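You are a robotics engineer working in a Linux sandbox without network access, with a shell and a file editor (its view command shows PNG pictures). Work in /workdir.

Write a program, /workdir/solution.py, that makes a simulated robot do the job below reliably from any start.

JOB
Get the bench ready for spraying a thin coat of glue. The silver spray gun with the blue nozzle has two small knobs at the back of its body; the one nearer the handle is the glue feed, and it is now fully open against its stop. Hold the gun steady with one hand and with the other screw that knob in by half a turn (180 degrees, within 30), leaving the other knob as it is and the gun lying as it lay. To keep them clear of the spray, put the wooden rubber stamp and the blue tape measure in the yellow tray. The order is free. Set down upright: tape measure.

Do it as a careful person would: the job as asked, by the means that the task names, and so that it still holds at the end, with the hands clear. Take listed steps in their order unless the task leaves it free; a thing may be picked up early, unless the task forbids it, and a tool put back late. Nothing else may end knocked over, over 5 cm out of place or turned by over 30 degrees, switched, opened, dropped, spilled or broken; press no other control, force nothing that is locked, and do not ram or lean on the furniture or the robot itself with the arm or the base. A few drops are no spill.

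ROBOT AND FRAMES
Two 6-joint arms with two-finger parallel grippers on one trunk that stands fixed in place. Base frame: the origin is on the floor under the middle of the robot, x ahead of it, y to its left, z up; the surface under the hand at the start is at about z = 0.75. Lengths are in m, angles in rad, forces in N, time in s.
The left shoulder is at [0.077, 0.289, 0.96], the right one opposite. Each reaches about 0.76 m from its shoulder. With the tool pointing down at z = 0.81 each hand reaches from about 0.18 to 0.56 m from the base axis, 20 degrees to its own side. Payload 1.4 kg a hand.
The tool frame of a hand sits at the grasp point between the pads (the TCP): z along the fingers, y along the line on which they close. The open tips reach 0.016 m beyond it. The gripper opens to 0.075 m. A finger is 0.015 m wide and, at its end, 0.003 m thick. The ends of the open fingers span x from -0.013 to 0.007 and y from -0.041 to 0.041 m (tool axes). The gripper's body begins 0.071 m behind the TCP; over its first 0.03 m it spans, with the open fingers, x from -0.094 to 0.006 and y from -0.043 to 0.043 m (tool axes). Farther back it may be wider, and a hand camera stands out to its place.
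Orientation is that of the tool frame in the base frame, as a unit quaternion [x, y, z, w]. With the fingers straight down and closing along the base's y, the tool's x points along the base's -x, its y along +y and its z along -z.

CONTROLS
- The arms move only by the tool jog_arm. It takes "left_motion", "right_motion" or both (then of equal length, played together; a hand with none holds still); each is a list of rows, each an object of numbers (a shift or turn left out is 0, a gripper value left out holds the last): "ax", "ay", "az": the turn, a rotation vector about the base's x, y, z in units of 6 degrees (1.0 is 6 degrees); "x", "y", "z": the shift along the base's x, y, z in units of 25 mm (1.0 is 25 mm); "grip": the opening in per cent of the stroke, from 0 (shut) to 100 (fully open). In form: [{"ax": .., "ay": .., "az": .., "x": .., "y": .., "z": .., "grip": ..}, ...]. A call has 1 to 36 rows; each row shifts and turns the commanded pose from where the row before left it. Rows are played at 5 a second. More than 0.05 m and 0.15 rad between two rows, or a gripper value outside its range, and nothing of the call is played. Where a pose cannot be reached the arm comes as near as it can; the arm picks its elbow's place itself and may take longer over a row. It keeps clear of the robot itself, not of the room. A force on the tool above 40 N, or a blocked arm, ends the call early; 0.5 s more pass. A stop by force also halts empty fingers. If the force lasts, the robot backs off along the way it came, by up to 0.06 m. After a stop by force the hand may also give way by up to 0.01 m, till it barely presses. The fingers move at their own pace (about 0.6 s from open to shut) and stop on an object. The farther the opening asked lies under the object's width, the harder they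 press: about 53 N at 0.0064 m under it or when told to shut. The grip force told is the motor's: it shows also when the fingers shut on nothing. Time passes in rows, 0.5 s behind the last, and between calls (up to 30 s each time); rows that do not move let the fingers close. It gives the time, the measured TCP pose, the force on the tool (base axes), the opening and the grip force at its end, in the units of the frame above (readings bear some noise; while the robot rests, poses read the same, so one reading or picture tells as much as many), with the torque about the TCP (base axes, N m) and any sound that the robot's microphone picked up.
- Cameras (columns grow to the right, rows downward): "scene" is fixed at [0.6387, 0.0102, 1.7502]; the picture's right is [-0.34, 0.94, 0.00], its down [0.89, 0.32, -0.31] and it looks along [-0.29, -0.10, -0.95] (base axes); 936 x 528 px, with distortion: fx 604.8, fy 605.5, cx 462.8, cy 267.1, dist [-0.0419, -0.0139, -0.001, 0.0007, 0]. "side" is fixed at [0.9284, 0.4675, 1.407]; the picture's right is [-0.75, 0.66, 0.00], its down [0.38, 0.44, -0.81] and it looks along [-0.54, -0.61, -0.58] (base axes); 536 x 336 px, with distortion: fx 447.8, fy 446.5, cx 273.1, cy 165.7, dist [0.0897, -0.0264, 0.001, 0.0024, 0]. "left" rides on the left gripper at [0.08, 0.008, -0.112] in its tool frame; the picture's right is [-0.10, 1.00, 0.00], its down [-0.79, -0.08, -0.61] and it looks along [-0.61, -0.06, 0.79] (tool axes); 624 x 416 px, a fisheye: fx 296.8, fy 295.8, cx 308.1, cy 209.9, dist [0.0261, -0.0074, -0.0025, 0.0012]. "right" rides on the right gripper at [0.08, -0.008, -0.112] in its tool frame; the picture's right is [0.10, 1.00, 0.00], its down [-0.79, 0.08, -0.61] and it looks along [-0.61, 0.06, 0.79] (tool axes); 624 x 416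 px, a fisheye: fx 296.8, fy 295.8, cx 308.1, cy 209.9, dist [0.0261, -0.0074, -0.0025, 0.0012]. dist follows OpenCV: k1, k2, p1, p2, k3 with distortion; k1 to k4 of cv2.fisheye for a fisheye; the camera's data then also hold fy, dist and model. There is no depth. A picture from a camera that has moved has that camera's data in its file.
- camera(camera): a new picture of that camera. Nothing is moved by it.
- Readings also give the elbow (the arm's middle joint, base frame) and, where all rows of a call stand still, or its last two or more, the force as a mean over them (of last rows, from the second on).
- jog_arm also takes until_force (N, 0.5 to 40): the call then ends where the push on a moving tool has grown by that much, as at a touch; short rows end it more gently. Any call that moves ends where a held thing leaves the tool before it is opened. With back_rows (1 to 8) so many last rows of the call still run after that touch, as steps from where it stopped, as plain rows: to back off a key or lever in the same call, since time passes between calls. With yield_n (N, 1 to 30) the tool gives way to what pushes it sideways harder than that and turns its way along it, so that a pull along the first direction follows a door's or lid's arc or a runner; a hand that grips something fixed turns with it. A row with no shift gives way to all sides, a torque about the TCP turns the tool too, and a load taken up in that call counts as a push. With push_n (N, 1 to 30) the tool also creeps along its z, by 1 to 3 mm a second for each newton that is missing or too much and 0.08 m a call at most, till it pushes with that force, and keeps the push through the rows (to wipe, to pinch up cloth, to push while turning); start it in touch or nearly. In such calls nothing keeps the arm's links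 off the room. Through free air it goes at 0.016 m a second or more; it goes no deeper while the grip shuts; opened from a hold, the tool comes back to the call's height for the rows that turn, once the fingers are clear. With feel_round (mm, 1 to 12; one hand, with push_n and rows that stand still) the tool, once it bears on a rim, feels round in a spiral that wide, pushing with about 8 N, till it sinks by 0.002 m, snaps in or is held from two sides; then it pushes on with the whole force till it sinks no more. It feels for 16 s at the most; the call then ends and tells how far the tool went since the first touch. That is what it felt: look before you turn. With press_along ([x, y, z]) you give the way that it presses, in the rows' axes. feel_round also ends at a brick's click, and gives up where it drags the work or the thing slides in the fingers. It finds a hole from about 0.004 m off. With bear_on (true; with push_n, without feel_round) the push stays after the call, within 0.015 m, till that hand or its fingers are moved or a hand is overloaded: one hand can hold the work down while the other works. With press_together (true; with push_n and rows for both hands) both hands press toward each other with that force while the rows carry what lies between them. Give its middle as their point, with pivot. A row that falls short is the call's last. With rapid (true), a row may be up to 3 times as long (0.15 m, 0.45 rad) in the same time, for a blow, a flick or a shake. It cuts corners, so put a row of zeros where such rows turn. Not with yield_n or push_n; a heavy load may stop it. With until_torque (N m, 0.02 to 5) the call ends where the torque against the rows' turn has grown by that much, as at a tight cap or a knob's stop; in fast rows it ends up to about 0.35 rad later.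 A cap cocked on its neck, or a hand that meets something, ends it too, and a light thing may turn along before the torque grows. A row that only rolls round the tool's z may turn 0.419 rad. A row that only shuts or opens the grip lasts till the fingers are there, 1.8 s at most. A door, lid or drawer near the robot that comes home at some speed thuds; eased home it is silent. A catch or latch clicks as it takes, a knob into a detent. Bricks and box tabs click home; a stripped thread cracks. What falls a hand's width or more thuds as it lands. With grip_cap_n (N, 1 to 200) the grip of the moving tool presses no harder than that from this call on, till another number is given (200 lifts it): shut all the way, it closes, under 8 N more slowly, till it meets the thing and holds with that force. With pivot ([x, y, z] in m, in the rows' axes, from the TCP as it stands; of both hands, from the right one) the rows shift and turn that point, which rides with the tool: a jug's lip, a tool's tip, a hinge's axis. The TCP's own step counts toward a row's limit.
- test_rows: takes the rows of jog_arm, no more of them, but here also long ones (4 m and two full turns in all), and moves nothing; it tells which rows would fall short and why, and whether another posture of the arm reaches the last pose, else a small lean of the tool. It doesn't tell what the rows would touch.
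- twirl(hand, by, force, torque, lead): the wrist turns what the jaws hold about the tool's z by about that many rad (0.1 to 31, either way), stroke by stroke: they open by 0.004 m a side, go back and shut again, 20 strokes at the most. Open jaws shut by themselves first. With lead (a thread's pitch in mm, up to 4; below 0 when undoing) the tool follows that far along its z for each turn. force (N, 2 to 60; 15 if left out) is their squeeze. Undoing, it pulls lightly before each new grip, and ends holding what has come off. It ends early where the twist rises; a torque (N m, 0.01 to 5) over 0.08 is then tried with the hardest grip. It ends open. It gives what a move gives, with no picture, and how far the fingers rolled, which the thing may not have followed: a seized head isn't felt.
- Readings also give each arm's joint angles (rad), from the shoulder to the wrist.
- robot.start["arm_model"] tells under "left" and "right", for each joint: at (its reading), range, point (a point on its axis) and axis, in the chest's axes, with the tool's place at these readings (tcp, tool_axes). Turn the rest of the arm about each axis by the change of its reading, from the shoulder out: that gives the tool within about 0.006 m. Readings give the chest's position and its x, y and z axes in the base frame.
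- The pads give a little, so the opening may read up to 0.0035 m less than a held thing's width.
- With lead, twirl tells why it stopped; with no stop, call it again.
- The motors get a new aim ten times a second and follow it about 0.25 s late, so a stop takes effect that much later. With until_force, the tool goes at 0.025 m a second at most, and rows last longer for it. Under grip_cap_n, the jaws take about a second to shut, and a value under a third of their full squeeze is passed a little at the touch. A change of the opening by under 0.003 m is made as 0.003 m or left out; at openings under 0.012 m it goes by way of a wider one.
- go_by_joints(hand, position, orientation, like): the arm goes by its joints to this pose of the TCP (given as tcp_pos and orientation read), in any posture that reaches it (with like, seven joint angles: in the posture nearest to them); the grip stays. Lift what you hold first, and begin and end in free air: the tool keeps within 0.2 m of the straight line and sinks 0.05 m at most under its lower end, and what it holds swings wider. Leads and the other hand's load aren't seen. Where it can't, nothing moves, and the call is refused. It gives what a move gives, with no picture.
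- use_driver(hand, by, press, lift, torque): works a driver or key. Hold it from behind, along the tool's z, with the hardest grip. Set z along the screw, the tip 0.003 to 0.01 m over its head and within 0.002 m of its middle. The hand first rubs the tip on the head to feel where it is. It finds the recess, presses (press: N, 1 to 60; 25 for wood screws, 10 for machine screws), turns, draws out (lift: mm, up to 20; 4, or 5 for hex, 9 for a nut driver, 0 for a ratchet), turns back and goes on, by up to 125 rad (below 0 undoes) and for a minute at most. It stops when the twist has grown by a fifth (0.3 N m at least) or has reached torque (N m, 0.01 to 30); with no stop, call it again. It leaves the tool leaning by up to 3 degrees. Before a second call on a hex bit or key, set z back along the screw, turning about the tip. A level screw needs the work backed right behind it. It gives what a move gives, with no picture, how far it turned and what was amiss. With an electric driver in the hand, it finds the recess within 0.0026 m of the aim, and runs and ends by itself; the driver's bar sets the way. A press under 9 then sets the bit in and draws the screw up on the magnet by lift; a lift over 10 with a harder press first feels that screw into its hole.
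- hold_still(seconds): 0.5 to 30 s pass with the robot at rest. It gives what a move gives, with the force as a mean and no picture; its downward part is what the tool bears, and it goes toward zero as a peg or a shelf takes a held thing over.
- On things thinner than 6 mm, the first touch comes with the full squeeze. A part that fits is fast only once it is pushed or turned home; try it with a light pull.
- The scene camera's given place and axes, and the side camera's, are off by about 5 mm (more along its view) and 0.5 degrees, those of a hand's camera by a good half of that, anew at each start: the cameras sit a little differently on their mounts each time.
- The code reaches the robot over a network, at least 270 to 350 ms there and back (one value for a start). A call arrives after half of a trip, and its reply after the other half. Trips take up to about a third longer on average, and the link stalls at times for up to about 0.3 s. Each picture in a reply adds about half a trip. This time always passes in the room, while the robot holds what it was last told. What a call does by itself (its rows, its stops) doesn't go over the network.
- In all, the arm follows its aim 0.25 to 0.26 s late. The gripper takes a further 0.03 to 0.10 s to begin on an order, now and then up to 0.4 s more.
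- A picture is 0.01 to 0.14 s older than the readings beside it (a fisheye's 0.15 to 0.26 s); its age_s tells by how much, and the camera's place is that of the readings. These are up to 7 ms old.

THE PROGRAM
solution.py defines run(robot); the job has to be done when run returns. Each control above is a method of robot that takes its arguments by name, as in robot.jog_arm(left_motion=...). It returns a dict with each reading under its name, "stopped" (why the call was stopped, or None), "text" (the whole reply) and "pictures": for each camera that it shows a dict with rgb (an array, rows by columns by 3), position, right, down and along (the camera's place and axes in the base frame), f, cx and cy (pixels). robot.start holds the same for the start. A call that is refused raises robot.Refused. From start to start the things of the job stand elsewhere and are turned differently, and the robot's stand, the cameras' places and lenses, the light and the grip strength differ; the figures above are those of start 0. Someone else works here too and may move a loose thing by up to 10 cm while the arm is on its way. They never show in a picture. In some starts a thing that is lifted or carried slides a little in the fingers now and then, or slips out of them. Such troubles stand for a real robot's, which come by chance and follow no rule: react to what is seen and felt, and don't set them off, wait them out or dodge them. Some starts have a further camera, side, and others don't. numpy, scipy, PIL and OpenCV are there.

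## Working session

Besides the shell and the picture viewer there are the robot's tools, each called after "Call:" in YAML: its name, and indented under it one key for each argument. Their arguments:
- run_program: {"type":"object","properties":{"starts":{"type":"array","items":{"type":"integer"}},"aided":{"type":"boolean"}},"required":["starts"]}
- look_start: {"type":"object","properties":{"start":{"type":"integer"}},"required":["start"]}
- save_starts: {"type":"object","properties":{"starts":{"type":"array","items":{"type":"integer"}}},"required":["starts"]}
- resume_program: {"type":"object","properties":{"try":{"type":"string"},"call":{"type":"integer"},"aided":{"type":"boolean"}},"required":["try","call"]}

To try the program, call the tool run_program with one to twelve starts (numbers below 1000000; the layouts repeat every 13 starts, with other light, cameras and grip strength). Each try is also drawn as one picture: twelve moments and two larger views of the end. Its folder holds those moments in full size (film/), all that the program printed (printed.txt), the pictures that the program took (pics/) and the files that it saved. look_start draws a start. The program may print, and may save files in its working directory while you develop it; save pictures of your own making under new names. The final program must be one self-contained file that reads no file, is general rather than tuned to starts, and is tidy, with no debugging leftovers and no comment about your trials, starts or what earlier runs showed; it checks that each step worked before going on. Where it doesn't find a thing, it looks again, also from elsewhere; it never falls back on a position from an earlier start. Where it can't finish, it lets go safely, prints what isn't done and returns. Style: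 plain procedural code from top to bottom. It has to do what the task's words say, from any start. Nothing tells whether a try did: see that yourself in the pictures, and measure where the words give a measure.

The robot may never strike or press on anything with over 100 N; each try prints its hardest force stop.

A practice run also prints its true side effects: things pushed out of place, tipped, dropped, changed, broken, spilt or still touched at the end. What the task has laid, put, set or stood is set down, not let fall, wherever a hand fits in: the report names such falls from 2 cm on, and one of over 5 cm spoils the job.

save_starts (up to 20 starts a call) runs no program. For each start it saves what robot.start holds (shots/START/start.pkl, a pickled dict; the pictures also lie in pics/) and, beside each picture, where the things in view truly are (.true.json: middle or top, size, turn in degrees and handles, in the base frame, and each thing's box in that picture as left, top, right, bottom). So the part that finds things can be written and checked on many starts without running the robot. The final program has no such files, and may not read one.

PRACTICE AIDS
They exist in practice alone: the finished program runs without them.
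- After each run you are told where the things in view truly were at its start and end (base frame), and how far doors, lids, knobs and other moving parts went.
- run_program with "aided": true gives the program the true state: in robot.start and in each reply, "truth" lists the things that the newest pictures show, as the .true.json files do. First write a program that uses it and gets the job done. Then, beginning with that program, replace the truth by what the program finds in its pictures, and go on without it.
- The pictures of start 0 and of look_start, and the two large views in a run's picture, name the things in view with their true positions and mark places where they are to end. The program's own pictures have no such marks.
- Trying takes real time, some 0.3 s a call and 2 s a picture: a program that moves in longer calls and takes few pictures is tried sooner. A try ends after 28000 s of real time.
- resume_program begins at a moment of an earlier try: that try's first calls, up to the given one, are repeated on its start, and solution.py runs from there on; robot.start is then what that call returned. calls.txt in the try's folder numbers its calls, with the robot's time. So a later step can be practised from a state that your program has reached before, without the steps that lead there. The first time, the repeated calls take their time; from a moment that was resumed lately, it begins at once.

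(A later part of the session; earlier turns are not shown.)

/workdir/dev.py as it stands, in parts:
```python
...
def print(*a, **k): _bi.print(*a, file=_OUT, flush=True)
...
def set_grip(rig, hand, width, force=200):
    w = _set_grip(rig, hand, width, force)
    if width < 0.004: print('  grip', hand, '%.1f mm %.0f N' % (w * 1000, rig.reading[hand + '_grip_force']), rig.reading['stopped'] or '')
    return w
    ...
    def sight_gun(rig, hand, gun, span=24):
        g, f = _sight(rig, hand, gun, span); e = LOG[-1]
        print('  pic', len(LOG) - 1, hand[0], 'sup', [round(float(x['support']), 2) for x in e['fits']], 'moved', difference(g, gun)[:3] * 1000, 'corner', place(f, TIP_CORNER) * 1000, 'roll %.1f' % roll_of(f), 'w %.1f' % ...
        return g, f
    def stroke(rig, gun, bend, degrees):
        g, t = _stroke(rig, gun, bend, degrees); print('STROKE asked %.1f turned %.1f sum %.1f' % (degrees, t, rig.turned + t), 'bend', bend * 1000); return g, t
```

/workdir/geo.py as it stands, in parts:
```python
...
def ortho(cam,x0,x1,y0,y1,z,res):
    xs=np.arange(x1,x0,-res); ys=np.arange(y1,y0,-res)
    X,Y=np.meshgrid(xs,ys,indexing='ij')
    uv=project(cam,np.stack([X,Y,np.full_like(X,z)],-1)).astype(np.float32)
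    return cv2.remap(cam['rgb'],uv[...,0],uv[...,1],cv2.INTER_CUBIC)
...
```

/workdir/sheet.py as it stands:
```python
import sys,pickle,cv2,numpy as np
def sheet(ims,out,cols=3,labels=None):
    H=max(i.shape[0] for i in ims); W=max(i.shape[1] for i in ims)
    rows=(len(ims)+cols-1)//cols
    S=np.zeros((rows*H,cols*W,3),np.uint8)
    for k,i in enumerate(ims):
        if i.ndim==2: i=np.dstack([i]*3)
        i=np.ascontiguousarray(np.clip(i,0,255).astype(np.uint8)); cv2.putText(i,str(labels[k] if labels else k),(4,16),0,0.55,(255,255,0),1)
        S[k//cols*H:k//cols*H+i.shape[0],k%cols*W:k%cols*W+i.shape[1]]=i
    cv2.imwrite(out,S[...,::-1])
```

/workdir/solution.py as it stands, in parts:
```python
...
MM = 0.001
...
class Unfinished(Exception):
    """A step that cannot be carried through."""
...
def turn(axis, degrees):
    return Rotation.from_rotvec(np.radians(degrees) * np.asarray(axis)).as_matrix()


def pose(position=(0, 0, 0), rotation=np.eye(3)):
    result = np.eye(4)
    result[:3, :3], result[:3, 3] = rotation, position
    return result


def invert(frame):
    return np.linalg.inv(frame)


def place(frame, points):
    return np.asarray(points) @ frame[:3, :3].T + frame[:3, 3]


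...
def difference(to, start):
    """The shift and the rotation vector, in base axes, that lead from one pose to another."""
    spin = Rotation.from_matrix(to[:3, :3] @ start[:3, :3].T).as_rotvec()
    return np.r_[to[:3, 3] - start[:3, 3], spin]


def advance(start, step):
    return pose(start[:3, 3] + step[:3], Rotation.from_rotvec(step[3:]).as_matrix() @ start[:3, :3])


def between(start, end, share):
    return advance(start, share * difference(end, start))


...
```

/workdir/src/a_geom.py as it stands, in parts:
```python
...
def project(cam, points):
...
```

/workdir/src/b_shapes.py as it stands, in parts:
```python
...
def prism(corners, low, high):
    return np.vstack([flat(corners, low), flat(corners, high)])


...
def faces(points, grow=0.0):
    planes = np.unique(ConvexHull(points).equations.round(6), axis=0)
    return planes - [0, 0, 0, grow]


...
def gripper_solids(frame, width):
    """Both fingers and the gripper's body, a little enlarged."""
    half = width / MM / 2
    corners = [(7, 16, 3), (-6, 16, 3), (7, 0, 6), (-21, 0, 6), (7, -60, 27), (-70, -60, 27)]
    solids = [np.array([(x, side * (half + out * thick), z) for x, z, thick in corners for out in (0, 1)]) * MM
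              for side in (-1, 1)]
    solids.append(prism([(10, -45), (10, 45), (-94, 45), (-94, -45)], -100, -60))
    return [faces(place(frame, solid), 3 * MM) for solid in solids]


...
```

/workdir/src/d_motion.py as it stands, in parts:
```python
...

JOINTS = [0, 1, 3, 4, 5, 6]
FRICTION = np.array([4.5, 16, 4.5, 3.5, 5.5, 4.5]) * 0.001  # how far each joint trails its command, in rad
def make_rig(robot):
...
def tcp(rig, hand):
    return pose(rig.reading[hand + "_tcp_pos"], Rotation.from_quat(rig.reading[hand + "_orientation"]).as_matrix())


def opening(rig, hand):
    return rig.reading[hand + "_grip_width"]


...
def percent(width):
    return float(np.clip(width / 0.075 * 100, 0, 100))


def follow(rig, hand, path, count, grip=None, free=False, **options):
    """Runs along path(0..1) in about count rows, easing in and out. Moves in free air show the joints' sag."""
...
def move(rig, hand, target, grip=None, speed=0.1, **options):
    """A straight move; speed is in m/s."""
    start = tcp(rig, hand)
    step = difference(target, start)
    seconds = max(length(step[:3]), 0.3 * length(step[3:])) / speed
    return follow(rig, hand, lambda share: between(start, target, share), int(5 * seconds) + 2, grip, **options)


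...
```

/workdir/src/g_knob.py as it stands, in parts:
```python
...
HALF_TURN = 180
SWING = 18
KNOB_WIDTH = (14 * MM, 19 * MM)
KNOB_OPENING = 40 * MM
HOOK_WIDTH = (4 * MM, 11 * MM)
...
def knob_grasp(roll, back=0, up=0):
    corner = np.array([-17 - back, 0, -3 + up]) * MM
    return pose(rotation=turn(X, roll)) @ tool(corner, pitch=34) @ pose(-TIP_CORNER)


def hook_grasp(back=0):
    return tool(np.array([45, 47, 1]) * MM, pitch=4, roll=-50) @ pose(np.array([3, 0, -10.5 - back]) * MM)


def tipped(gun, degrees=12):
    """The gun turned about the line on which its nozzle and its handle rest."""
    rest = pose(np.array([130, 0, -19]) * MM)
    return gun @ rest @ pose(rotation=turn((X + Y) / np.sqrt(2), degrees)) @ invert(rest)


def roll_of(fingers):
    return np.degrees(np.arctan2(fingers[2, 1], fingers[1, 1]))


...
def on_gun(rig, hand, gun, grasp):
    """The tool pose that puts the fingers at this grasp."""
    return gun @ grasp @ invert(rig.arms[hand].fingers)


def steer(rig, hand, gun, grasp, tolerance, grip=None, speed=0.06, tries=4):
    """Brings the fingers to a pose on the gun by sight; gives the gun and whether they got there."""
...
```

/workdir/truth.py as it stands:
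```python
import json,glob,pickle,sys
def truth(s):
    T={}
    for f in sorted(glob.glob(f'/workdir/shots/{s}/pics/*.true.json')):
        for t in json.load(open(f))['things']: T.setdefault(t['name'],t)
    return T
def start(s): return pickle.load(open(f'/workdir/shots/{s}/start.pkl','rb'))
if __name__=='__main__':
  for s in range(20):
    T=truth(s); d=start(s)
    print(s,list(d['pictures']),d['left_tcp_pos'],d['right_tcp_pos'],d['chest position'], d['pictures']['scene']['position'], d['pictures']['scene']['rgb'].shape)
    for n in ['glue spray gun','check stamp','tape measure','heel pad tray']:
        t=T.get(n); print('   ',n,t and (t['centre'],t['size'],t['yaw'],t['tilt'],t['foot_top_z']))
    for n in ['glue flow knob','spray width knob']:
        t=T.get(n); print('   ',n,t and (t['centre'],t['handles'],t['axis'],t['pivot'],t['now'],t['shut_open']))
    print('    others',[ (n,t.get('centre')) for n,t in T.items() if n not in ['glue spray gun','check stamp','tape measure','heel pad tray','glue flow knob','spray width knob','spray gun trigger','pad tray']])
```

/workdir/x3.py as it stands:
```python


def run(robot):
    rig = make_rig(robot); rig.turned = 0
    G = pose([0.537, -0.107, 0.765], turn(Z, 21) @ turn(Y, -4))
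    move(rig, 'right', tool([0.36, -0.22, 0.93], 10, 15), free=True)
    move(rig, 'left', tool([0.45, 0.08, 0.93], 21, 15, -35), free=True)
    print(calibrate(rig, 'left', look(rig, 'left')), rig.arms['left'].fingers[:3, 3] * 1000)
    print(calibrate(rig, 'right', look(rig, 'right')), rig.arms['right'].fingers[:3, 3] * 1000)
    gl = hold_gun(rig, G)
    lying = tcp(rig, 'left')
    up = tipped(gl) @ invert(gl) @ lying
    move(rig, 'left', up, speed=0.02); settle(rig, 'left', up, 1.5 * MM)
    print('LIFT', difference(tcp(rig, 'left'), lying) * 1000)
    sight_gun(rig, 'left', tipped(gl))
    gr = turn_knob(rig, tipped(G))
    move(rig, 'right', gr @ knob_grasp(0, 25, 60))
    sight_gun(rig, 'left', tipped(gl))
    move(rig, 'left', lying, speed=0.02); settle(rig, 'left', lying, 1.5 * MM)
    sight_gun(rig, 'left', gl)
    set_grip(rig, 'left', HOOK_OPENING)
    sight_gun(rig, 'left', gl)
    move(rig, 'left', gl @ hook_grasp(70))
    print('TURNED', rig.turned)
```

```bash
cd /workdir && python3 - <<'EOF'
s=open('src/g_knob.py').read()
s=s.replace("SWING = 18\n","FIRST_ROLL, SWING = -8, 36\n").replace("KNOB_OPENING = 40 * MM","KNOB_OPENING = 30 * MM").replace("degrees=12","degrees=11.5").replace("pitch=34","pitch=27").replace("pitch=4, roll=-50","pitch=12, roll=-50")
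a=s.index("def stroke("); 
s=s[:a]+'''def stroke(rig, gun, bend, degrees):
    """One grip and turn of the knob. Gives the gun and the angle by which the knob has turned.

    bend is how far the arm's readings stray from the truth over a full swing.
    """
    gun, _ = steer(rig, "right", gun, knob_grasp(FIRST_ROLL, 9), (3, 4, 4))
    gun, there = steer(rig, "right", gun, knob_grasp(FIRST_ROLL), (1.8, 2.5, 3), speed=0.02)
    turned = 0.0
    if there and KNOB_WIDTH[0] < set_grip(rig, "right", 0, 20) < KNOB_WIDTH[1]:
        before = invert(gun) @ tcp(rig, "right") @ rig.arms["right"].fingers
        end = advance(gun, bend * degrees / SWING)
        follow(rig, "right", lambda share: on_gun(
            rig, "right", between(gun, end, share), pose(rotation=turn(X, share * degrees)) @ before), 12)
        turned = roll_of(invert(end) @ tcp(rig, "right")) - roll_of(before)
        if opening(rig, "right") < KNOB_WIDTH[0]:
            turned /= 2
    set_grip(rig, "right", KNOB_OPENING)
    move(rig, "right", on_gun(rig, "right", advance(gun, bend * turned / SWING), knob_grasp(FIRST_ROLL + turned, 12)),
         speed=0.03)
    move(rig, "right", on_gun(rig, "right", gun, knob_grasp(FIRST_ROLL, 12)))
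    set_grip(rig, "right", OPEN)
    return gun, turned


def turn_knob(rig, gun):
    move(rig, "right", on_gun(rig, "right", gun, knob_grasp(0, 25, 45)), free=True)
    gun, _ = sight_gun(rig, "right", gun, span=50)
    ahead, _ = steer(rig, "right", gun, knob_grasp(FIRST_ROLL + SWING, 12, 16), (5, 5, 4))
    gun, _ = steer(rig, "right", ahead, knob_grasp(FIRST_ROLL, 12, 16), (5, 5, 4))
    bend = difference(ahead, gun)
    for _ in range(8):
        left = HALF_TURN - rig.turned
        if left < 7:
            return gun
        gun, turned = stroke(rig, gun, bend, min(SWING, left))
        rig.turned += turned
    raise Unfinished("the knob could not be turned all the way")
'''
open('src/g_knob.py','w').write(s)
s=open('src/d_motion.py').read()
s=s.replace("JOINTS = [","OPEN = 0.075\nJOINTS = [").replace("width / 0.075 * 100","width / OPEN * 100")
open('src/d_motion.py','w').write(s)
s=open('src/b_shapes.py').read()
s=s.replace("for solid in solids]","for solid in solids]").replace("faces(place(frame, solid), 3 * MM)","faces(place(frame, solid), 2 * MM)")
open('src/b_shapes.py','w').write(s)
EOF
cat src/[a-z]_*.py x3.py dev.py > solution.py
```

```text
(no output)
```

Call:
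run_program:
  starts: [1,3,7]
  aided: true

```text
start 1: the program ran to its end; ended at 215 s after 100 calls; force stops 0; side effects: none; picture: runs/013_start1/film.png
truly, at the start (base frame, m): glue spray gun middle [0.618, -0.128, 0.771], turned 21.0 degrees; glue flow knob middle [0.527, -0.111, 0.765], turned to 360.0 degrees (shut 0.0, open 360.0); check stamp middle [0.304, -0.244, 0.789], turned -137.0 degrees; pad tray top [0.33, -0.047, 0.754], turned -101.0 degrees; tape measure middle [0.405, 0.149, 0.783], turned -94.0 degrees; heel pad tray middle [0.33, -0.047, 0.77], turned -101.0 degrees; spray width knob middle [0.527, -0.088, 0.765], turned to 180.0 degrees (shut 0.0, open 180.0); spray gun trigger middle [0.624, -0.126, 0.771], turned to -0.0 degrees (shut 0.0, open 16.0); medium foam insole middle [0.696, 0.176, 0.755], turned -179.0 degrees; medium foam insole middle [0.7, 0.179, 0.758], turned -180.0 degrees; crumpled film scrap middle [0.718, -0.259, 0.755]
truly, at the end (base frame, m): glue spray gun middle [0.618, -0.128, 0.771], turned 21.0 degrees; glue flow knob middle [0.527, -0.112, 0.765], turned to 180.7 degrees (shut 0.0, open 360.0); check stamp middle [0.304, -0.244, 0.789], turned -137.0 degrees; pad tray top [0.33, -0.047, 0.754], turned -101.0 degrees; tape measure middle [0.405, 0.149, 0.783], turned -94.0 degrees; spray width knob middle [0.527, -0.09, 0.765], turned to 180.0 degrees (shut 0.0, open 180.0); spray gun trigger middle [0.624, -0.127, 0.771], turned to -0.0 degrees (shut 0.0, open 16.0); heel pad tray middle [0.33, -0.047, 0.77], turned -101.0 degrees; medium foam insole middle [0.696, 0.176, 0.755], turned -179.0 degrees; medium foam insole middle [0.7, 0.179, 0.758], turned -180.0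 degrees; crumpled film scrap middle [0.718, -0.259, 0.755]; rubber band middle [0.784, -0.178, 0.756], turned -75.0 degrees; rubber band middle [0.827, -0.181, 0.756], turned -75.0 degrees; blue crate lid middle [0.658, -0.495, 0.757], turned -90.0 degrees; woven sack of foam blanks middle [0.708, -0.491, 0.824], turned -89.0 degrees; yellow glue hose middle [0.769, -0.456, 0.901]
truly, parts that move: glue flow knob turns from 0 (shut) to 360 (open) degrees: 360 at the start, 180.7 to 360 on the way, 180.7 at the end; spray width knob turns from 0 (shut) to 180 (open) degrees: 180 at the start, 180 to 180 on the way, 180 at the end; spray gun trigger turns from 0 (shut) to 16 (open) degrees: -0 at the start, -0 to -0 on the way, -0 at the end

start 3: the program ran to its end; ended at 182 s after 82 calls; force stops 0; side effects: glue gun is still touched; picture: runs/013_start3/film.png
truly, at the start (base frame, m): glue spray gun middle [0.618, -0.128, 0.771], turned 21.0 degrees; glue flow knob middle [0.527, -0.111, 0.765], turned to 360.0 degrees (shut 0.0, open 360.0); check stamp middle [0.27, -0.102, 0.789], turned -1.0 degrees; pad tray top [0.314, 0.139, 0.754], turned -95.0 degrees; tape measure middle [0.457, 0.086, 0.783], turned -99.0 degrees; heel pad tray middle [0.314, 0.139, 0.77], turned -95.0 degrees; blue air hose middle [0.591, -0.649, 0.797]; blue crate lid middle [0.658, -0.495, 0.757], turned -90.0 degrees; spray width knob middle [0.527, -0.088, 0.765], turned to 180.0 degrees (shut 0.0, open 180.0); woven sack of foam blanks middle [0.708, -0.491, 0.824], turned -89.0 degrees; yellow glue hose middle [0.769, -0.456, 0.901]
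truly, at the end (base frame, m): glue spray gun middle [0.617, -0.127, 0.77], turned 21.0 degrees; glue flow knob middle [0.526, -0.111, 0.772], turned to 183.0 degrees (shut 0.0, open 360.0); check stamp middle [0.27, -0.102, 0.789], turned -1.0 degrees; pad tray top [0.314, 0.139, 0.754], turned -95.0 degrees; tape measure middle [0.456, 0.085, 0.783], turned -100.0 degrees; spray width knob middle [0.525, -0.089, 0.774], turned to 180.0 degrees (shut 0.0, open 180.0); spray gun trigger middle [0.623, -0.125, 0.77], turned to -0.0 degrees (shut 0.0, open 16.0); medium foam insole middle [0.696, 0.176, 0.755], turned -179.0 degrees; medium foam insole middle [0.7, 0.179, 0.758], turned -180.0 degrees; rubber band middle [0.784, -0.178, 0.756], turned -75.0 degrees; crumpled film scrap middle [0.718, -0.259, 0.755]; heel pad tray middle [0.314, 0.139, 0.77], turned -95.0 degrees; rubber band middle [0.827, -0.181, 0.756], turned -75.0 degrees; blue crate lid middle [0.658, -0.495, 0.757], turned -90.0 degrees; woven sack of foam blanks middle [0.708, -0.491, 0.824], turned -89.0 degrees; medium foam insole middle [0.872, 0.268, 0.763], turned 173.0 degrees
truly, parts that move: glue flow knob turns from 0 (shut) to 360 (open) degrees: 360 at the start, 183 to 360 on the way, 183 at the end; spray width knob turns from 0 (shut) to 180 (open) degrees: 180 at the start, 180 to 180 on the way, 180 at the end; spray gun trigger turns from 0 (shut) to 16 (open) degrees: -0 at the start, -0 to -0 on the way, -0 at the end

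start 7: the program ran to its end; ended at 187 s after 89 calls; force stops 0; side effects: none; picture: runs/013_start7/film.png
truly, at the start (base frame, m): glue spray gun middle [0.618, -0.128, 0.771], turned 21.0 degrees; glue flow knob middle [0.527, -0.111, 0.765], turned to 360.0 degrees (shut 0.0, open 360.0); check stamp middle [0.307, -0.232, 0.789], turned -124.0 degrees; pad tray top [0.314, -0.051, 0.754], turned -145.0 degrees; tape measure middle [0.469, 0.133, 0.783], turned 50.0 degrees; heel pad tray middle [0.314, -0.051, 0.77], turned -145.0 degrees; spray width knob middle [0.527, -0.088, 0.765], turned to 180.0 degrees (shut 0.0, open 180.0); spray gun trigger middle [0.624, -0.126, 0.771], turned to -0.0 degrees (shut 0.0, open 16.0); crumpled film scrap middle [0.718, -0.259, 0.755]; blue crate lid middle [0.658, -0.495, 0.757], turned -90.0 degrees; woven sack of foam blanks middle [0.708, -0.491, 0.824], turned -89.0 degrees
truly, at the end (base frame, m): glue spray gun middle [0.618, -0.129, 0.771], turned 22.0 degrees; glue flow knob middle [0.527, -0.113, 0.765], turned to 183.2 degrees (shut 0.0, open 360.0); check stamp middle [0.307, -0.232, 0.789], turned -124.0 degrees; pad tray top [0.314, -0.051, 0.754], turned -145.0 degrees; tape measure middle [0.469, 0.133, 0.783], turned 50.0 degrees; spray width knob middle [0.526, -0.09, 0.765], turned to 180.0 degrees (shut 0.0, open 180.0); spray gun trigger middle [0.624, -0.127, 0.771], turned to -0.0 degrees (shut 0.0, open 16.0); heel pad tray middle [0.314, -0.051, 0.77], turned -145.0 degrees; medium foam insole middle [0.696, 0.176, 0.755], turned -179.0 degrees; medium foam insole middle [0.7, 0.179, 0.758], turned -180.0 degrees; crumpled film scrap middle [0.718, -0.259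, 0.755]; rubber band middle [0.784, -0.178, 0.756], turned -75.0 degrees; rubber band middle [0.827, -0.181, 0.756], turned -75.0 degrees; blue crate lid middle [0.658, -0.495, 0.757], turned -90.0 degrees; woven sack of foam blanks middle [0.708, -0.491, 0.824], turned -89.0 degrees; yellow glue hose middle [0.769, -0.456, 0.901]
truly, parts that move: glue flow knob turns from 0 (shut) to 360 (open) degrees: 360 at the start, 183.2 to 360 on the way, 183.2 at the end; spray width knob turns from 0 (shut) to 180 (open) degrees: 180 at the start, 180 to 180 on the way, 180 at the end; spray gun trigger turns from 0 (shut) to 16 (open) degrees: -0 at the start, -0 to -0 on the way, -0 at the end
```

```bash
cd /workdir && for s in 3 7; do echo == $s; tail -n +6 runs/013_start$s/out.txt | sed 's/\.0 / /g; s/  */ /g; s/ w 7[45].*TRUE/ TRUE/' | cut -c1-130; done; python3 ov.py "[('013_start1',[16,24]),('013_start3',[12,20]),('013_start7',[12,20])]" 3
```

```text
== 3
 pic 5 l sup [0.42, 0.42] moved [ -2.2 1.9 0.8] corner [ 51.2 42.2 -1.8] roll -49.8 w 20.6 TRUE 0 180 piv [537 -107 765.0]
 grip left 8.4 mm 34 N 
 pic 6 l sup [0.44, 0.44] moved [ -0.8 -0.1 0.6] corner [ 51.7 43.2 -3.6] roll -49.5 w 8.4 TRUE 0 180 piv [537 -108 766.0]
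LIFT [ 1.1 0 12.8 96.1 194.3 -9.1]
 pic 7 l sup [0.39, 0.28] moved [ -8 3.6 -3.3] corner [ 56.7 38.8 -8.4] roll -47.4 w 8.1 TRUE 0 180 piv [535 -108 775.0]
 pic 8 r sup [0.67] moved [ -5 5.1 3.8] corner [-35.6 -8.1 42.5] roll 0.7 TRUE 0 180 piv [535 -108 775.0]
 pic 9 r sup [0.48, 0.48] moved [ -2.6 -4.7 -1.6] corner [-23.7 -2.5 12.4] roll 28.6 TRUE 0 180 piv [535 -108 775.0]
 pic 10 r sup [0.5, 0.49] moved [ 0.5 -0.8 0.1] corner [-29.4 -4.9 12.1] roll 28.5 TRUE 0 180 piv [535 -108 775.0]
 pic 11 r sup [0.64, 0.63] moved [ 0.4 6.1 0.9] corner [-30.8 -4.7 12.5] roll -8.5 TRUE 0 180 piv [535 -108 775.0]
 pic 12 r sup [0.58, 0.58] moved [ -0 -0.5 -0.9] corner [-29.4 1.6 11.8] roll -7.9 TRUE 0 180 piv [535 -108 775.0]
 pic 13 r sup [0.48, 0.48] moved [ -1.3 -0.2 0.6] corner [-25.5 -0.9 -5.7] roll -8.1 TRUE 0 180 piv [535 -108 775.0]
 pic 14 r sup [0.49, 0.49] moved [ 0.1 0.4 -0.2] corner [-16.6 -0.4 -3.0] roll -7.8 TRUE 0 180 piv [535 -108 775.0]
 grip right 16.5 mm 17 N 
STROKE asked 36 turned 35.5 sum 35.5 bend [ -0.3 -5.6 -0.1 -19.3 16.5 10.2]
 pic 15 r sup [0.5, 0.5] moved [ -0.3 0.7 -0.8] corner [-26.7 -0.9 -3.1] roll -7.7 TRUE 35.6 180 piv [535 -108 774.0]
 pic 16 r sup [0.49, 0.49] moved [ 0 0.7 -0.5] corner [-17.3 -0.9 -2.3] roll -7.8 TRUE 35.6 180 piv [535 -108 774.0]
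 grip right 16.5 mm 17 N 
STROKE asked 36 turned 35.8 sum 71.3 bend [ -0.3 -5.6 -0.1 -19.3 16.5 10.2]
 pic 17 r sup [0.52, 0.52] moved [ -0.7 0.7 0.1] corner [-25.2 -1.8 -2.6] roll -7.7 TRUE 71.2 180 piv [535 -108 773.0]
 pic 18 r sup [0.49, 0.49] moved [ 0.3 0.2 -0.6] corner [-18.5 -1.4 -2.6] roll -7.8 TRUE 71.2 180 piv [535 -108 773.0]
 grip right 16.5 mm 16 N 
STROKE asked 36 turned 35.4 sum 106.7 bend [ -0.3 -5.6 -0.1 -19.3 16.5 10.2]
 pic 19 r sup [0.48, 0.48] moved [ -0.1 -0.4 0.1] corner [-25.4 -0.5 -3.2] roll -7.8 TRUE 106.3 180 piv [535 -108 773.0]
 pic 20 r sup [0.48, 0.47] moved [ 0.3 0.6 -0.2] corner [-17.1 -0.6 -3.3] roll -7.9 TRUE 106.3 180 piv [535 -108 773.0]
 grip right 16.5 mm 17 N 
STROKE asked 36 turned 35.6 sum 142.3 bend [ -0.3 -5.6 -0.1 -19.3 16.5 10.2]
 pic 21 r sup [0.46, 0.46] moved [ 0.2 0.4 -1.0] corner [-24.9 -0.4 -0.3] roll -7.5 TRUE 141.5 180 piv [535 -107 773.0]
 pic 22 r sup [0.45, 0.45] moved [ -0.3 1.2 0.4] corner [-16.1 -1.6 -3.1] roll -8 TRUE 141.5 180 piv [535 -107 773.0]
 grip right 16.5 mm 17 N 
STROKE asked 36 turned 35.7 sum 178 bend [ -0.3 -5.6 -0.1 -19.3 16.5 10.2]
UNFINISHED the left hand's camera has lost the gun
== 7
 pic 5 l sup [0.43, 0.43] moved [ -1.8 1.8 1.0] corner [ 50.9 40.9 -1.1] roll -50.2 w 19.6 TRUE 0 180 piv [537 -107 765.0]
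 grip left 8.7 mm 34 N 
 pic 6 l sup [0.44, 0.44] moved [ -1.6 0.9 2.1] corner [ 52.5 40 -5.4] roll -50.7 w 8.7 TRUE 0 180 piv [537 -108 767.0]
LIFT [ 2.4 -1.5 14.4 104.6 174.8 9.6]
 pic 7 l sup [0.47, 0.3] moved [ -1.5 1.3 -4.1] corner [ 52.6 41.2 -4.9] roll -47.7 w 8.7 TRUE 0 180 piv [538 -110 777.0]
 pic 8 r sup [0.7] moved [ 9.4 15.2 -0.3] corner [-51.6 -12.7 45.8] roll -1 TRUE 0 180 piv [538 -110 777.0]
 pic 9 r sup [0.43, 0.46] moved [ -6.2 -3.4 5.3] corner [-23.6 -4.8 4.7] roll 28.6 TRUE 0 180 piv [538 -110 777.0]
 pic 10 r sup [0.46, 0.46] moved [ 0.5 -0.9 0.0] corner [-29.3 -4 11.1] roll 28.9 TRUE 0 180 piv [538 -110 777.0]
 pic 11 r sup [0.72, 0.72] moved [ 1.9 4.3 -5.6] corner [-32.3 -0.4 19.6] roll -8.9 TRUE 0 180 piv [538 -110 777.0]
 pic 12 r sup [0.7, 0.7] moved [ 0.2 -0.3 -0.5] corner [-28.8 1.9 14.3] roll -8.7 TRUE 0 180 piv [538 -110 777.0]
 pic 13 r sup [0.59, 0.59] moved [ -0.8 -1.3 0.3] corner [-25.8 0.5 -5.1] roll -7.6 TRUE 0 180 piv [538 -110 777.0]
 pic 14 r sup [0.64, 0.64] moved [ 0.3 -0.4 -0.1] corner [-16.4 0.5 -2.3] roll -7.8 TRUE 0 180 piv [538 -110 777.0]
 grip right 16.3 mm 20 N 
STROKE asked 36 turned 35.3 sum 35.3 bend [ -2.1 -4 6 -27 20.9 -0.6]
 pic 15 r sup [0.62, 0.61] moved [ -0.7 1.5 1.0] corner [-26.8 -2 -3.6] roll -7.7 TRUE 34.8 180 piv [538 -110 777.0]
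 pic 16 r sup [0.59, 0.59] moved [ 0.8 -1.2 -1.0] corner [-16.7 1.7 -2.9] roll -8.3 TRUE 34.8 180 piv [538 -110 777.0]
 grip right 16.7 mm 20 N 
STROKE asked 36 turned 36.1 sum 71.4 bend [ -2.1 -4 6 -27 20.9 -0.6]
 pic 17 r sup [0.55, 0.55] moved [ -0.3 0.4 0.8] corner [-26.6 -0.5 -4.7] roll -7.9 TRUE 70.4 180 piv [537 -110 777.0]
 pic 18 r sup [0.57, 0.57] moved [ -1 -0 -0.5] corner [-17.7 -0.5 -3.8] roll -8 TRUE 70.4 180 piv [537 -110 777.0]
 grip right 16.7 mm 20 N 
STROKE asked 36 turned 35.4 sum 106.8 bend [ -2.1 -4 6 -27 20.9 -0.6]
 pic 19 r sup [0.61, 0.61] moved [ 1.1 -0.6 -0.2] corner [-28.4 0.8 -2.9] roll -8 TRUE 105.7 180 piv [538 -110 777.0]
 pic 20 r sup [0.59, 0.59] moved [ -0.5 -0.2 0.3] corner [-17 -0.2 -4.7] roll -8.1 TRUE 105.7 180 piv [538 -110 777.0]
 grip right 16.7 mm 21 N 
STROKE asked 36 turned 36 sum 142.9 bend [ -2.1 -4 6 -27 20.9 -0.6]
 pic 21 r sup [0.58, 0.58] moved [ 0.2 0 0.3] corner [-27.3 -0.6 -3.2] roll -8 TRUE 141.4 180 piv [538 -110 777.0]
 pic 22 r sup [0.58, 0.58] moved [ 0.8 -0.2 -0.3] corner [-18.3 -0.1 -3.4] roll -7.8 TRUE 141.4 180 piv [538 -110 777.0]
 grip right 16.7 mm 21 N 
STROKE asked 36 turned 35.4 sum 178.3 bend [ -2.1 -4 6 -27 20.9 -0.6]
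 pic 23 l sup [0.51, 0.28] moved [ -3.3 1.6 -3.6] corner [ 52.8 40.2 -5.4] roll -47.7 w 8.3 TRUE 176.8 180 piv [538 -110 777.0]
 pic 24 l sup [0.45, 0.46] moved [ -0.3 -1.3 -1.0] corner [ 50.5 42 -4.1] roll -50.1 w 7.8 TRUE 176.8 180 piv [537 -109 765.0]
 pic 25 l sup [0.39, 0.4] moved [ -1.2 -0.6 -0.8] corner [ 51.9 39.1 -3.0] roll -50.7 w 19.9 TRUE 176.8 180 piv [537 -109 765.0]
TURNED 178.2624461522103
```

View /workdir/v/a.png

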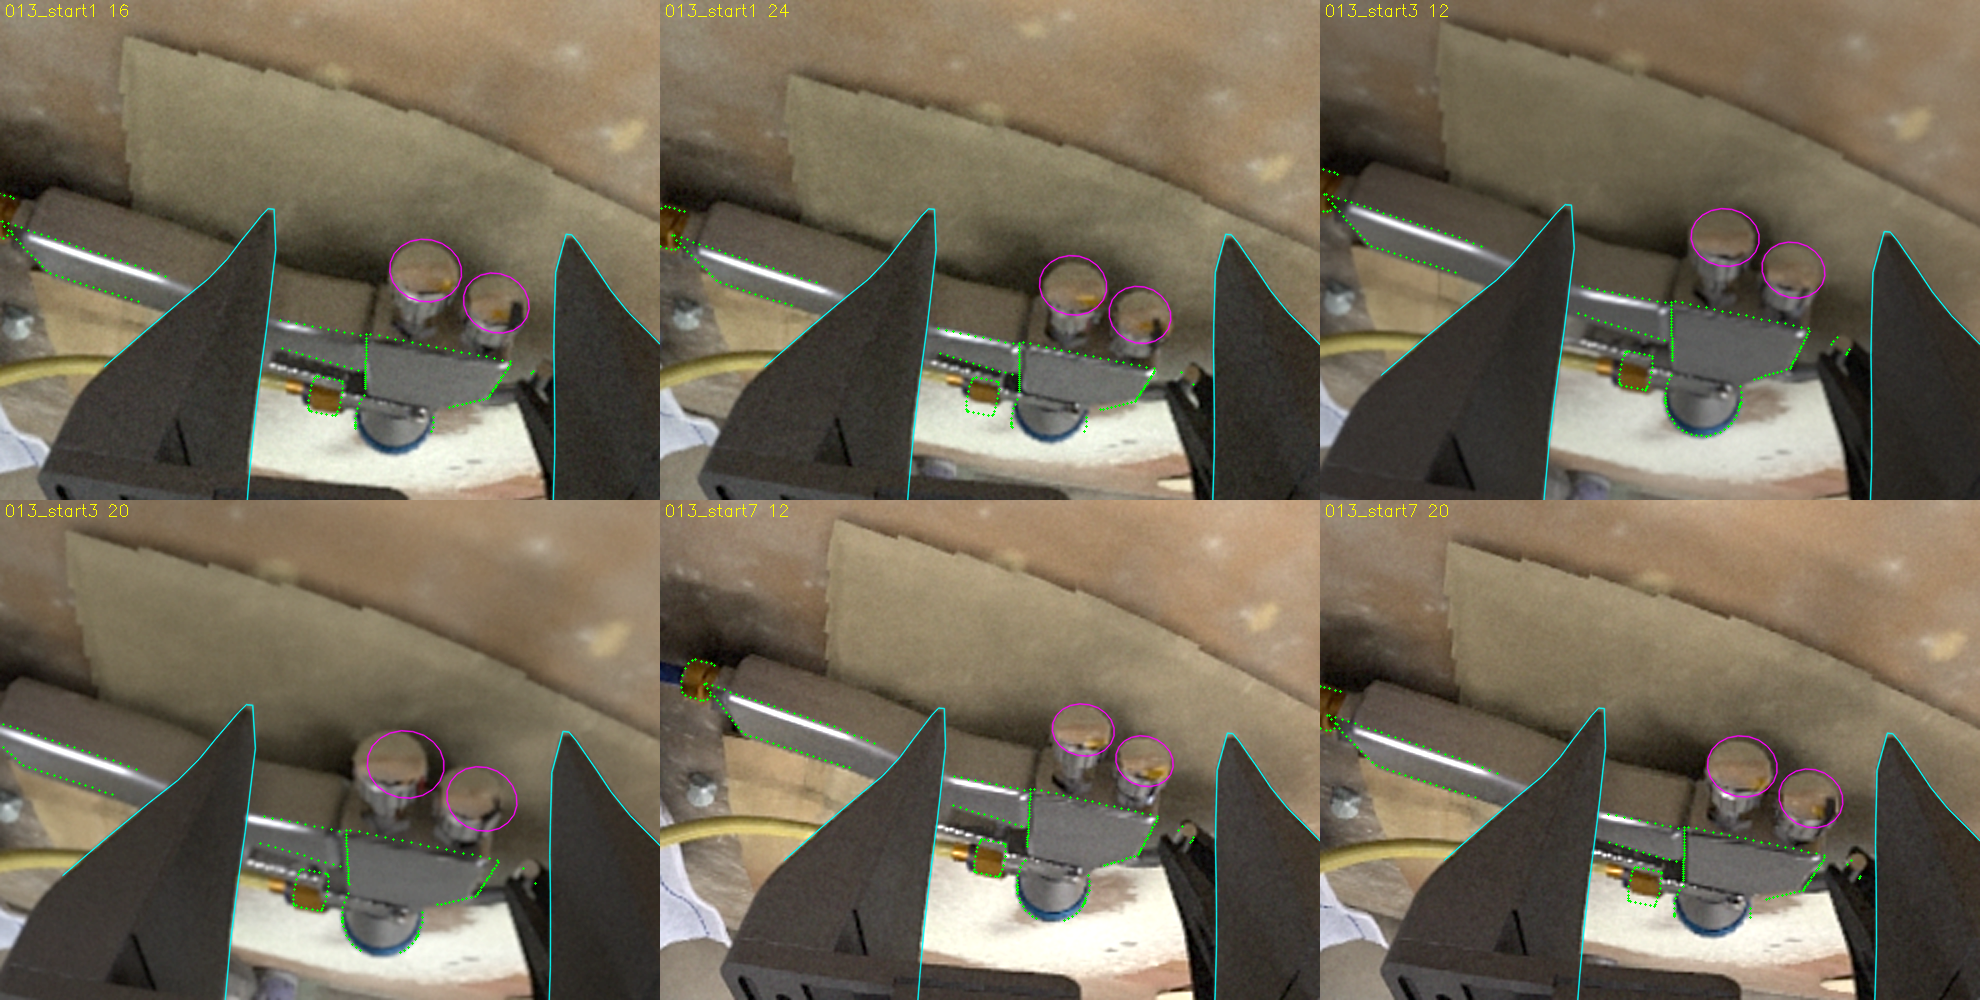

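```bash
cd /workdir && cat x1.py | head -40; cat > c1.py <<'EOF'
import numpy as np, cv2, solution as S
from truth import *; from sheet import sheet
ims=[]
for s in range(20):
    d=start(s); T=truth(s); cam=d['pictures']['scene']; row=[]
    for n in ('check stamp','tape measure','glue spray gun'):
        c=np.array(T[n]['centre']) if n in T else np.array([.4,0,.78]); u=S.project(cam,c).astype(int); r=28 if n[0]!='g' else 70
        im=cv2.getRectSubPix(cam['rgb'],(2*r,2*r),(float(u[0]),float(u[1]))); row.append(cv2.resize(im,(150,150),interpolation=cv2.INTER_CUBIC))
    ims.append(np.hstack(row))
sheet(ims,'v/a.png',4)
EOF
python3 c1.py
```

```text
KNOB_CORNER = np.array([-5.9, 0, 16]) * MM
def knob_pose(roll, back=0.0, up=0.0):
    return pose(rotation=turn(X, roll)) @ tool(np.array([-17 - back, 0, 1 + up]) * MM, 0, 24) @ pose(-KNOB_CORNER)
def hook_pose(back=0.0):
    return tool(np.array([45, 47.5, 0.7]) * MM, 0, 4, -50) @ pose(np.array([-3, 0, -11 - back]) * MM * [-1, 1, 1])
WIDE = [0.012] * 3 + [0.06] * 3
NEAR = [0.004] * 3 + [0.015] * 3
def sight(rig, hand, gun, wide=False, extra=()):
    cam = look(rig, hand); f = fingers_pose(rig, hand, cam)
    bl = gripper_solids(f, opening(rig, hand)) + list(extra)
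    if wide: gun, sc = match(cam, GUN, variants(cam, gun), 45, bl)
    r = refine(cam, GUN, gun, WIDE if wide else NEAR, bl)
    rel = invert(r.frame) @ f
    print('pic', cam['n'], hand, 'support %.2f share %.2f' % (r.support, r.share), 'moved', difference(r.frame, gun) * 1000)
    return r.frame, rel
def servo(rig, hand, gun, wanted, tol, speed=0.05, grip=None, n=4):
    for k in range(n):
        target = gun @ wanted @ invert(rig.arms[hand].fingers)
        if k == 0: move(rig, hand, target, grip, speed)
        settle(rig, hand, target, tol * 0.7)
        gun, rel = sight(rig, hand, gun)
        e = difference(rel, wanted)
        print('  servo err', e[:3] * 1000, np.degrees(e[3:]))
        if length(e[:3]) < tol: break
    return gun, rel
def corner(rel): return place(rel, KNOB_CORNER) * 1000
def run(robot):
    global VERBOSE
    rig = make_rig(robot); VERBOSE = False
    G = pose([0.537, -0.107, 0.765], turn(Z, 21) @ turn(Y, -4))
    move(rig, 'right', tool([0.36, -0.22, 0.93], 10, 15))
    move(rig, 'left', tool([0.45, 0.08, 0.93], 21, 15, -35))
    print(calibrate(rig, 'left', look(rig, 'left')), rig.arms['left'].fingers[:3, 3] * 1000)
    move(rig, 'left', G @ hook_pose(70))
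    gl, rel = sight(rig, 'left', G, True)
    gl, rel = servo(rig, 'left', gl, hook_pose(15), 2 * MM, grip=0.016)
    gl, rel = servo(rig, 'left', gl, hook_pose(0), 2.5 * MM, 0.03)
    print('hook width', set_grip(rig, 'left', 0, 25), rig.reading['left_grip_force'])
```

View /workdir/v/a.png

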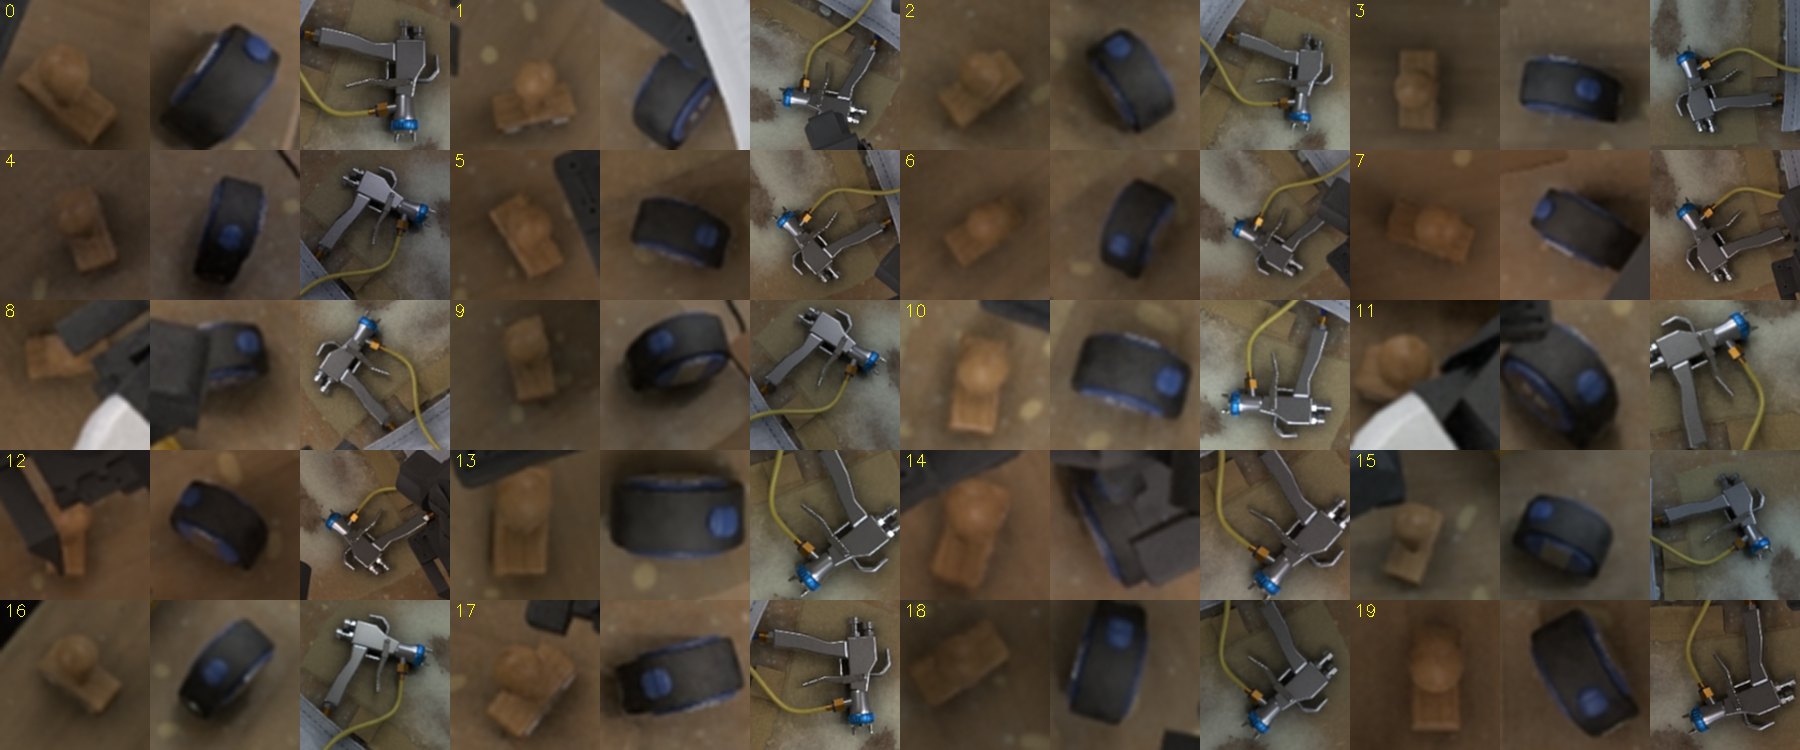

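```bash
cd /workdir && cat > c2.py <<'EOF'
import numpy as np, cv2, solution as S, types
from truth import *; from sheet import sheet
def box(x0,x1,y0,y1,z0,z1): return S.prism([(x0,y0),(x0,y1),(x1,y1),(x1,y0)],z0,z1)
import sys
BOX=eval(sys.argv[1])
ims=[];lab=[]
for s,c,h in eval(sys.argv[2]):
    d=start(s)
    if c not in d['pictures']: print('no',s,c); continue
    cam=d['pictures'][c]; rig=S.make_rig(types.SimpleNamespace(start=d)); F=S.tcp(rig,h)
    u=S.project(cam,S.place(F,[0.0,0,-0.1])); r=int(0.16*cam['f']/np.linalg.norm(F[:3,3]-cam['position'])); z=600/(2*r)
    im=cv2.resize(cv2.getRectSubPix(cam['rgb'],(2*r,2*r),(float(u[0]),float(u[1]))),(600,600),interpolation=cv2.INTER_CUBIC)
    im=np.ascontiguousarray((255*(im/255.)**0.6).astype(np.uint8))
    def px(P): return np.round((S.project(cam,S.place(F,P))-u)*z+300).astype(int)
    for b,col in zip(BOX,[(255,0,0),(0,255,0),(0,200,255),(255,0,255),(255,255,0)]):
        q=px(box(*b))
        for i,j in [(0,1),(1,2),(2,3),(3,0),(4,5),(5,6),(6,7),(7,4),(0,4),(1,5),(2,6),(3,7)]: cv2.line(im,tuple(q[i].tolist()),tuple(q[j].tolist()),col,1,cv2.LINE_AA)
    for y in (-0.04,0.04): cv2.circle(im,tuple(px(np.array([0,y,0.016])).tolist()),3,(255,255,0),1)
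    ims.append(im); lab.append(f'{s} {c} {h}')
sheet(ims,'v/a.png',3,lab)
EOF
python3 - <<'EOF'
from truth import *
for s in range(20):
    d=start(s)
    if 'side' in d['pictures']: print(s,d['pictures']['side']['position'],d['pictures']['side']['rgb'].shape)
EOF
python3 c2.py "[(-94,6,-43,43,-101,-71),(68,100,-45,45,-135,-105),(-30,30,-30,30,-200,-101)]" "[(0,'side','left'),(0,'side','right'),(0,'scene','left'),(0,'scene','right'),(13,'scene','right'),(10,'scene','left')]"
```

```text
0 [0.9284 0.4675 1.407 ] (336, 536, 3)
1 [ 0.0854 -0.6162  1.4882] (336, 536, 3)
2 [0.5025 0.569  1.538 ] (336, 536, 3)
3 [ 0.5531 -0.6693  1.6013] (336, 536, 3)
4 [0.9256 0.7708 1.7255] (336, 536, 3)
5 [0.9707 0.2321 1.5036] (336, 536, 3)
6 [0.0923 1.0089 1.5812] (336, 536, 3)
7 [1.0108 0.1392 1.4903] (336, 536, 3)
8 [ 0.7511 -0.4102  1.6145] (336, 536, 3)
9 [0.8187 0.4782 1.5169] (336, 536, 3)
10 [0.862  0.5075 1.4704] (336, 536, 3)
11 [0.1796 0.642  1.5334] (336, 536, 3)
12 [ 0.937  -0.257   1.5757] (336, 536, 3)
13 [0.4654 0.6799 1.4166] (336, 536, 3)
14 [0.1849 0.6417 1.3969] (336, 536, 3)
15 [0.7503 0.4331 1.5592] (336, 536, 3)
16 [0.6979 0.5641 1.3453] (336, 536, 3)
17 [ 1.0435 -0.3669  1.4168] (336, 536, 3)
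18 [ 0.9356 -0.5243  1.5176] (336, 536, 3)
19 [0.6842 0.7077 1.3604] (336, 536, 3)
```

View /workdir/v/a.png

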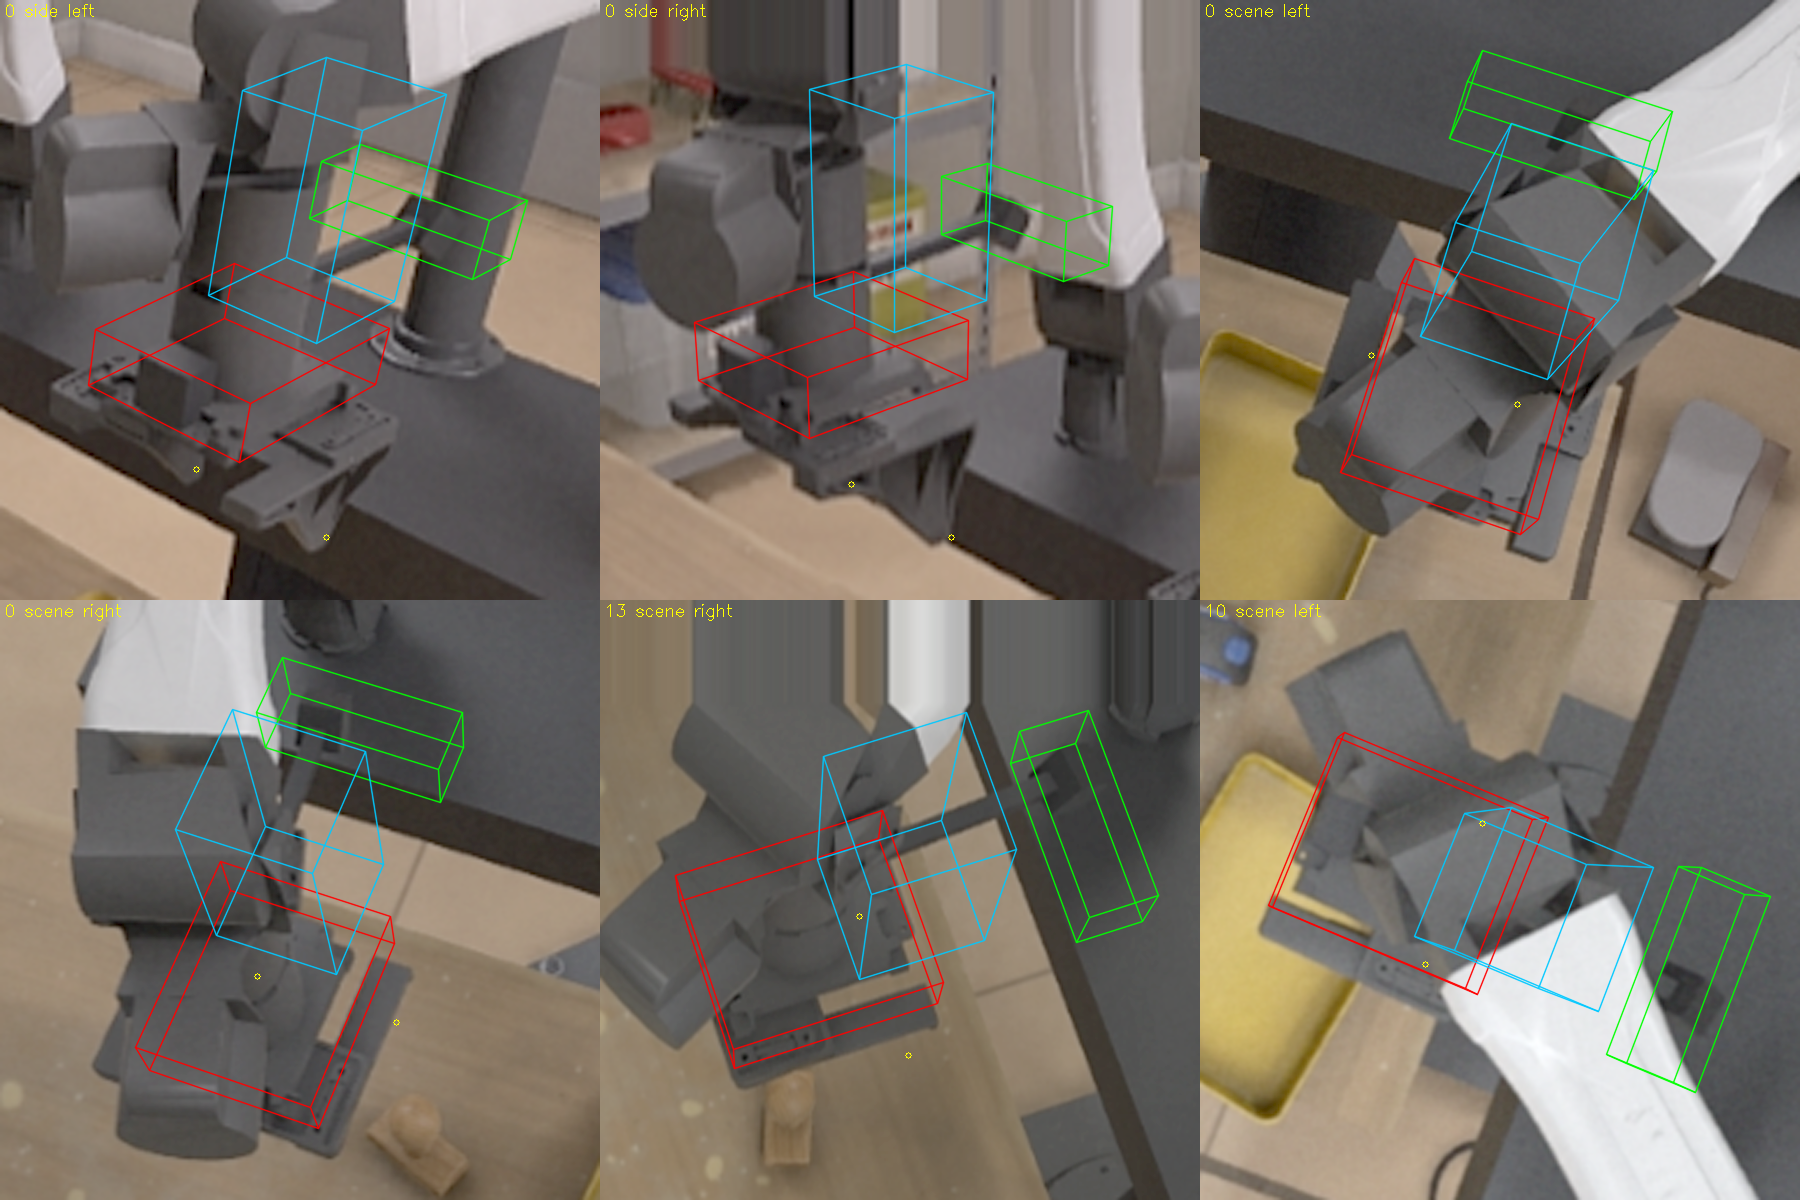

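```bash
cd /workdir && python3 - <<'EOF'
import numpy as np, cv2, geo
from truth import *; from sheet import sheet
ims=[]
for s in range(20):
    cam=start(s)['pictures']['scene']; im=np.ascontiguousarray(geo.ortho(cam,-0.1,0.85,-0.6,0.85,0.75,0.004))
    for x,y in ((0.22,0.42),(0.22,-0.42)): cv2.circle(im,(int((0.85-y)/0.004),int((0.85-x)/0.004)),25,(255,0,0),1)
    ims.append((255*(im/255.)**0.8))
sheet(ims,'v/a.png',5)
EOF
```

```text
(no output)
```

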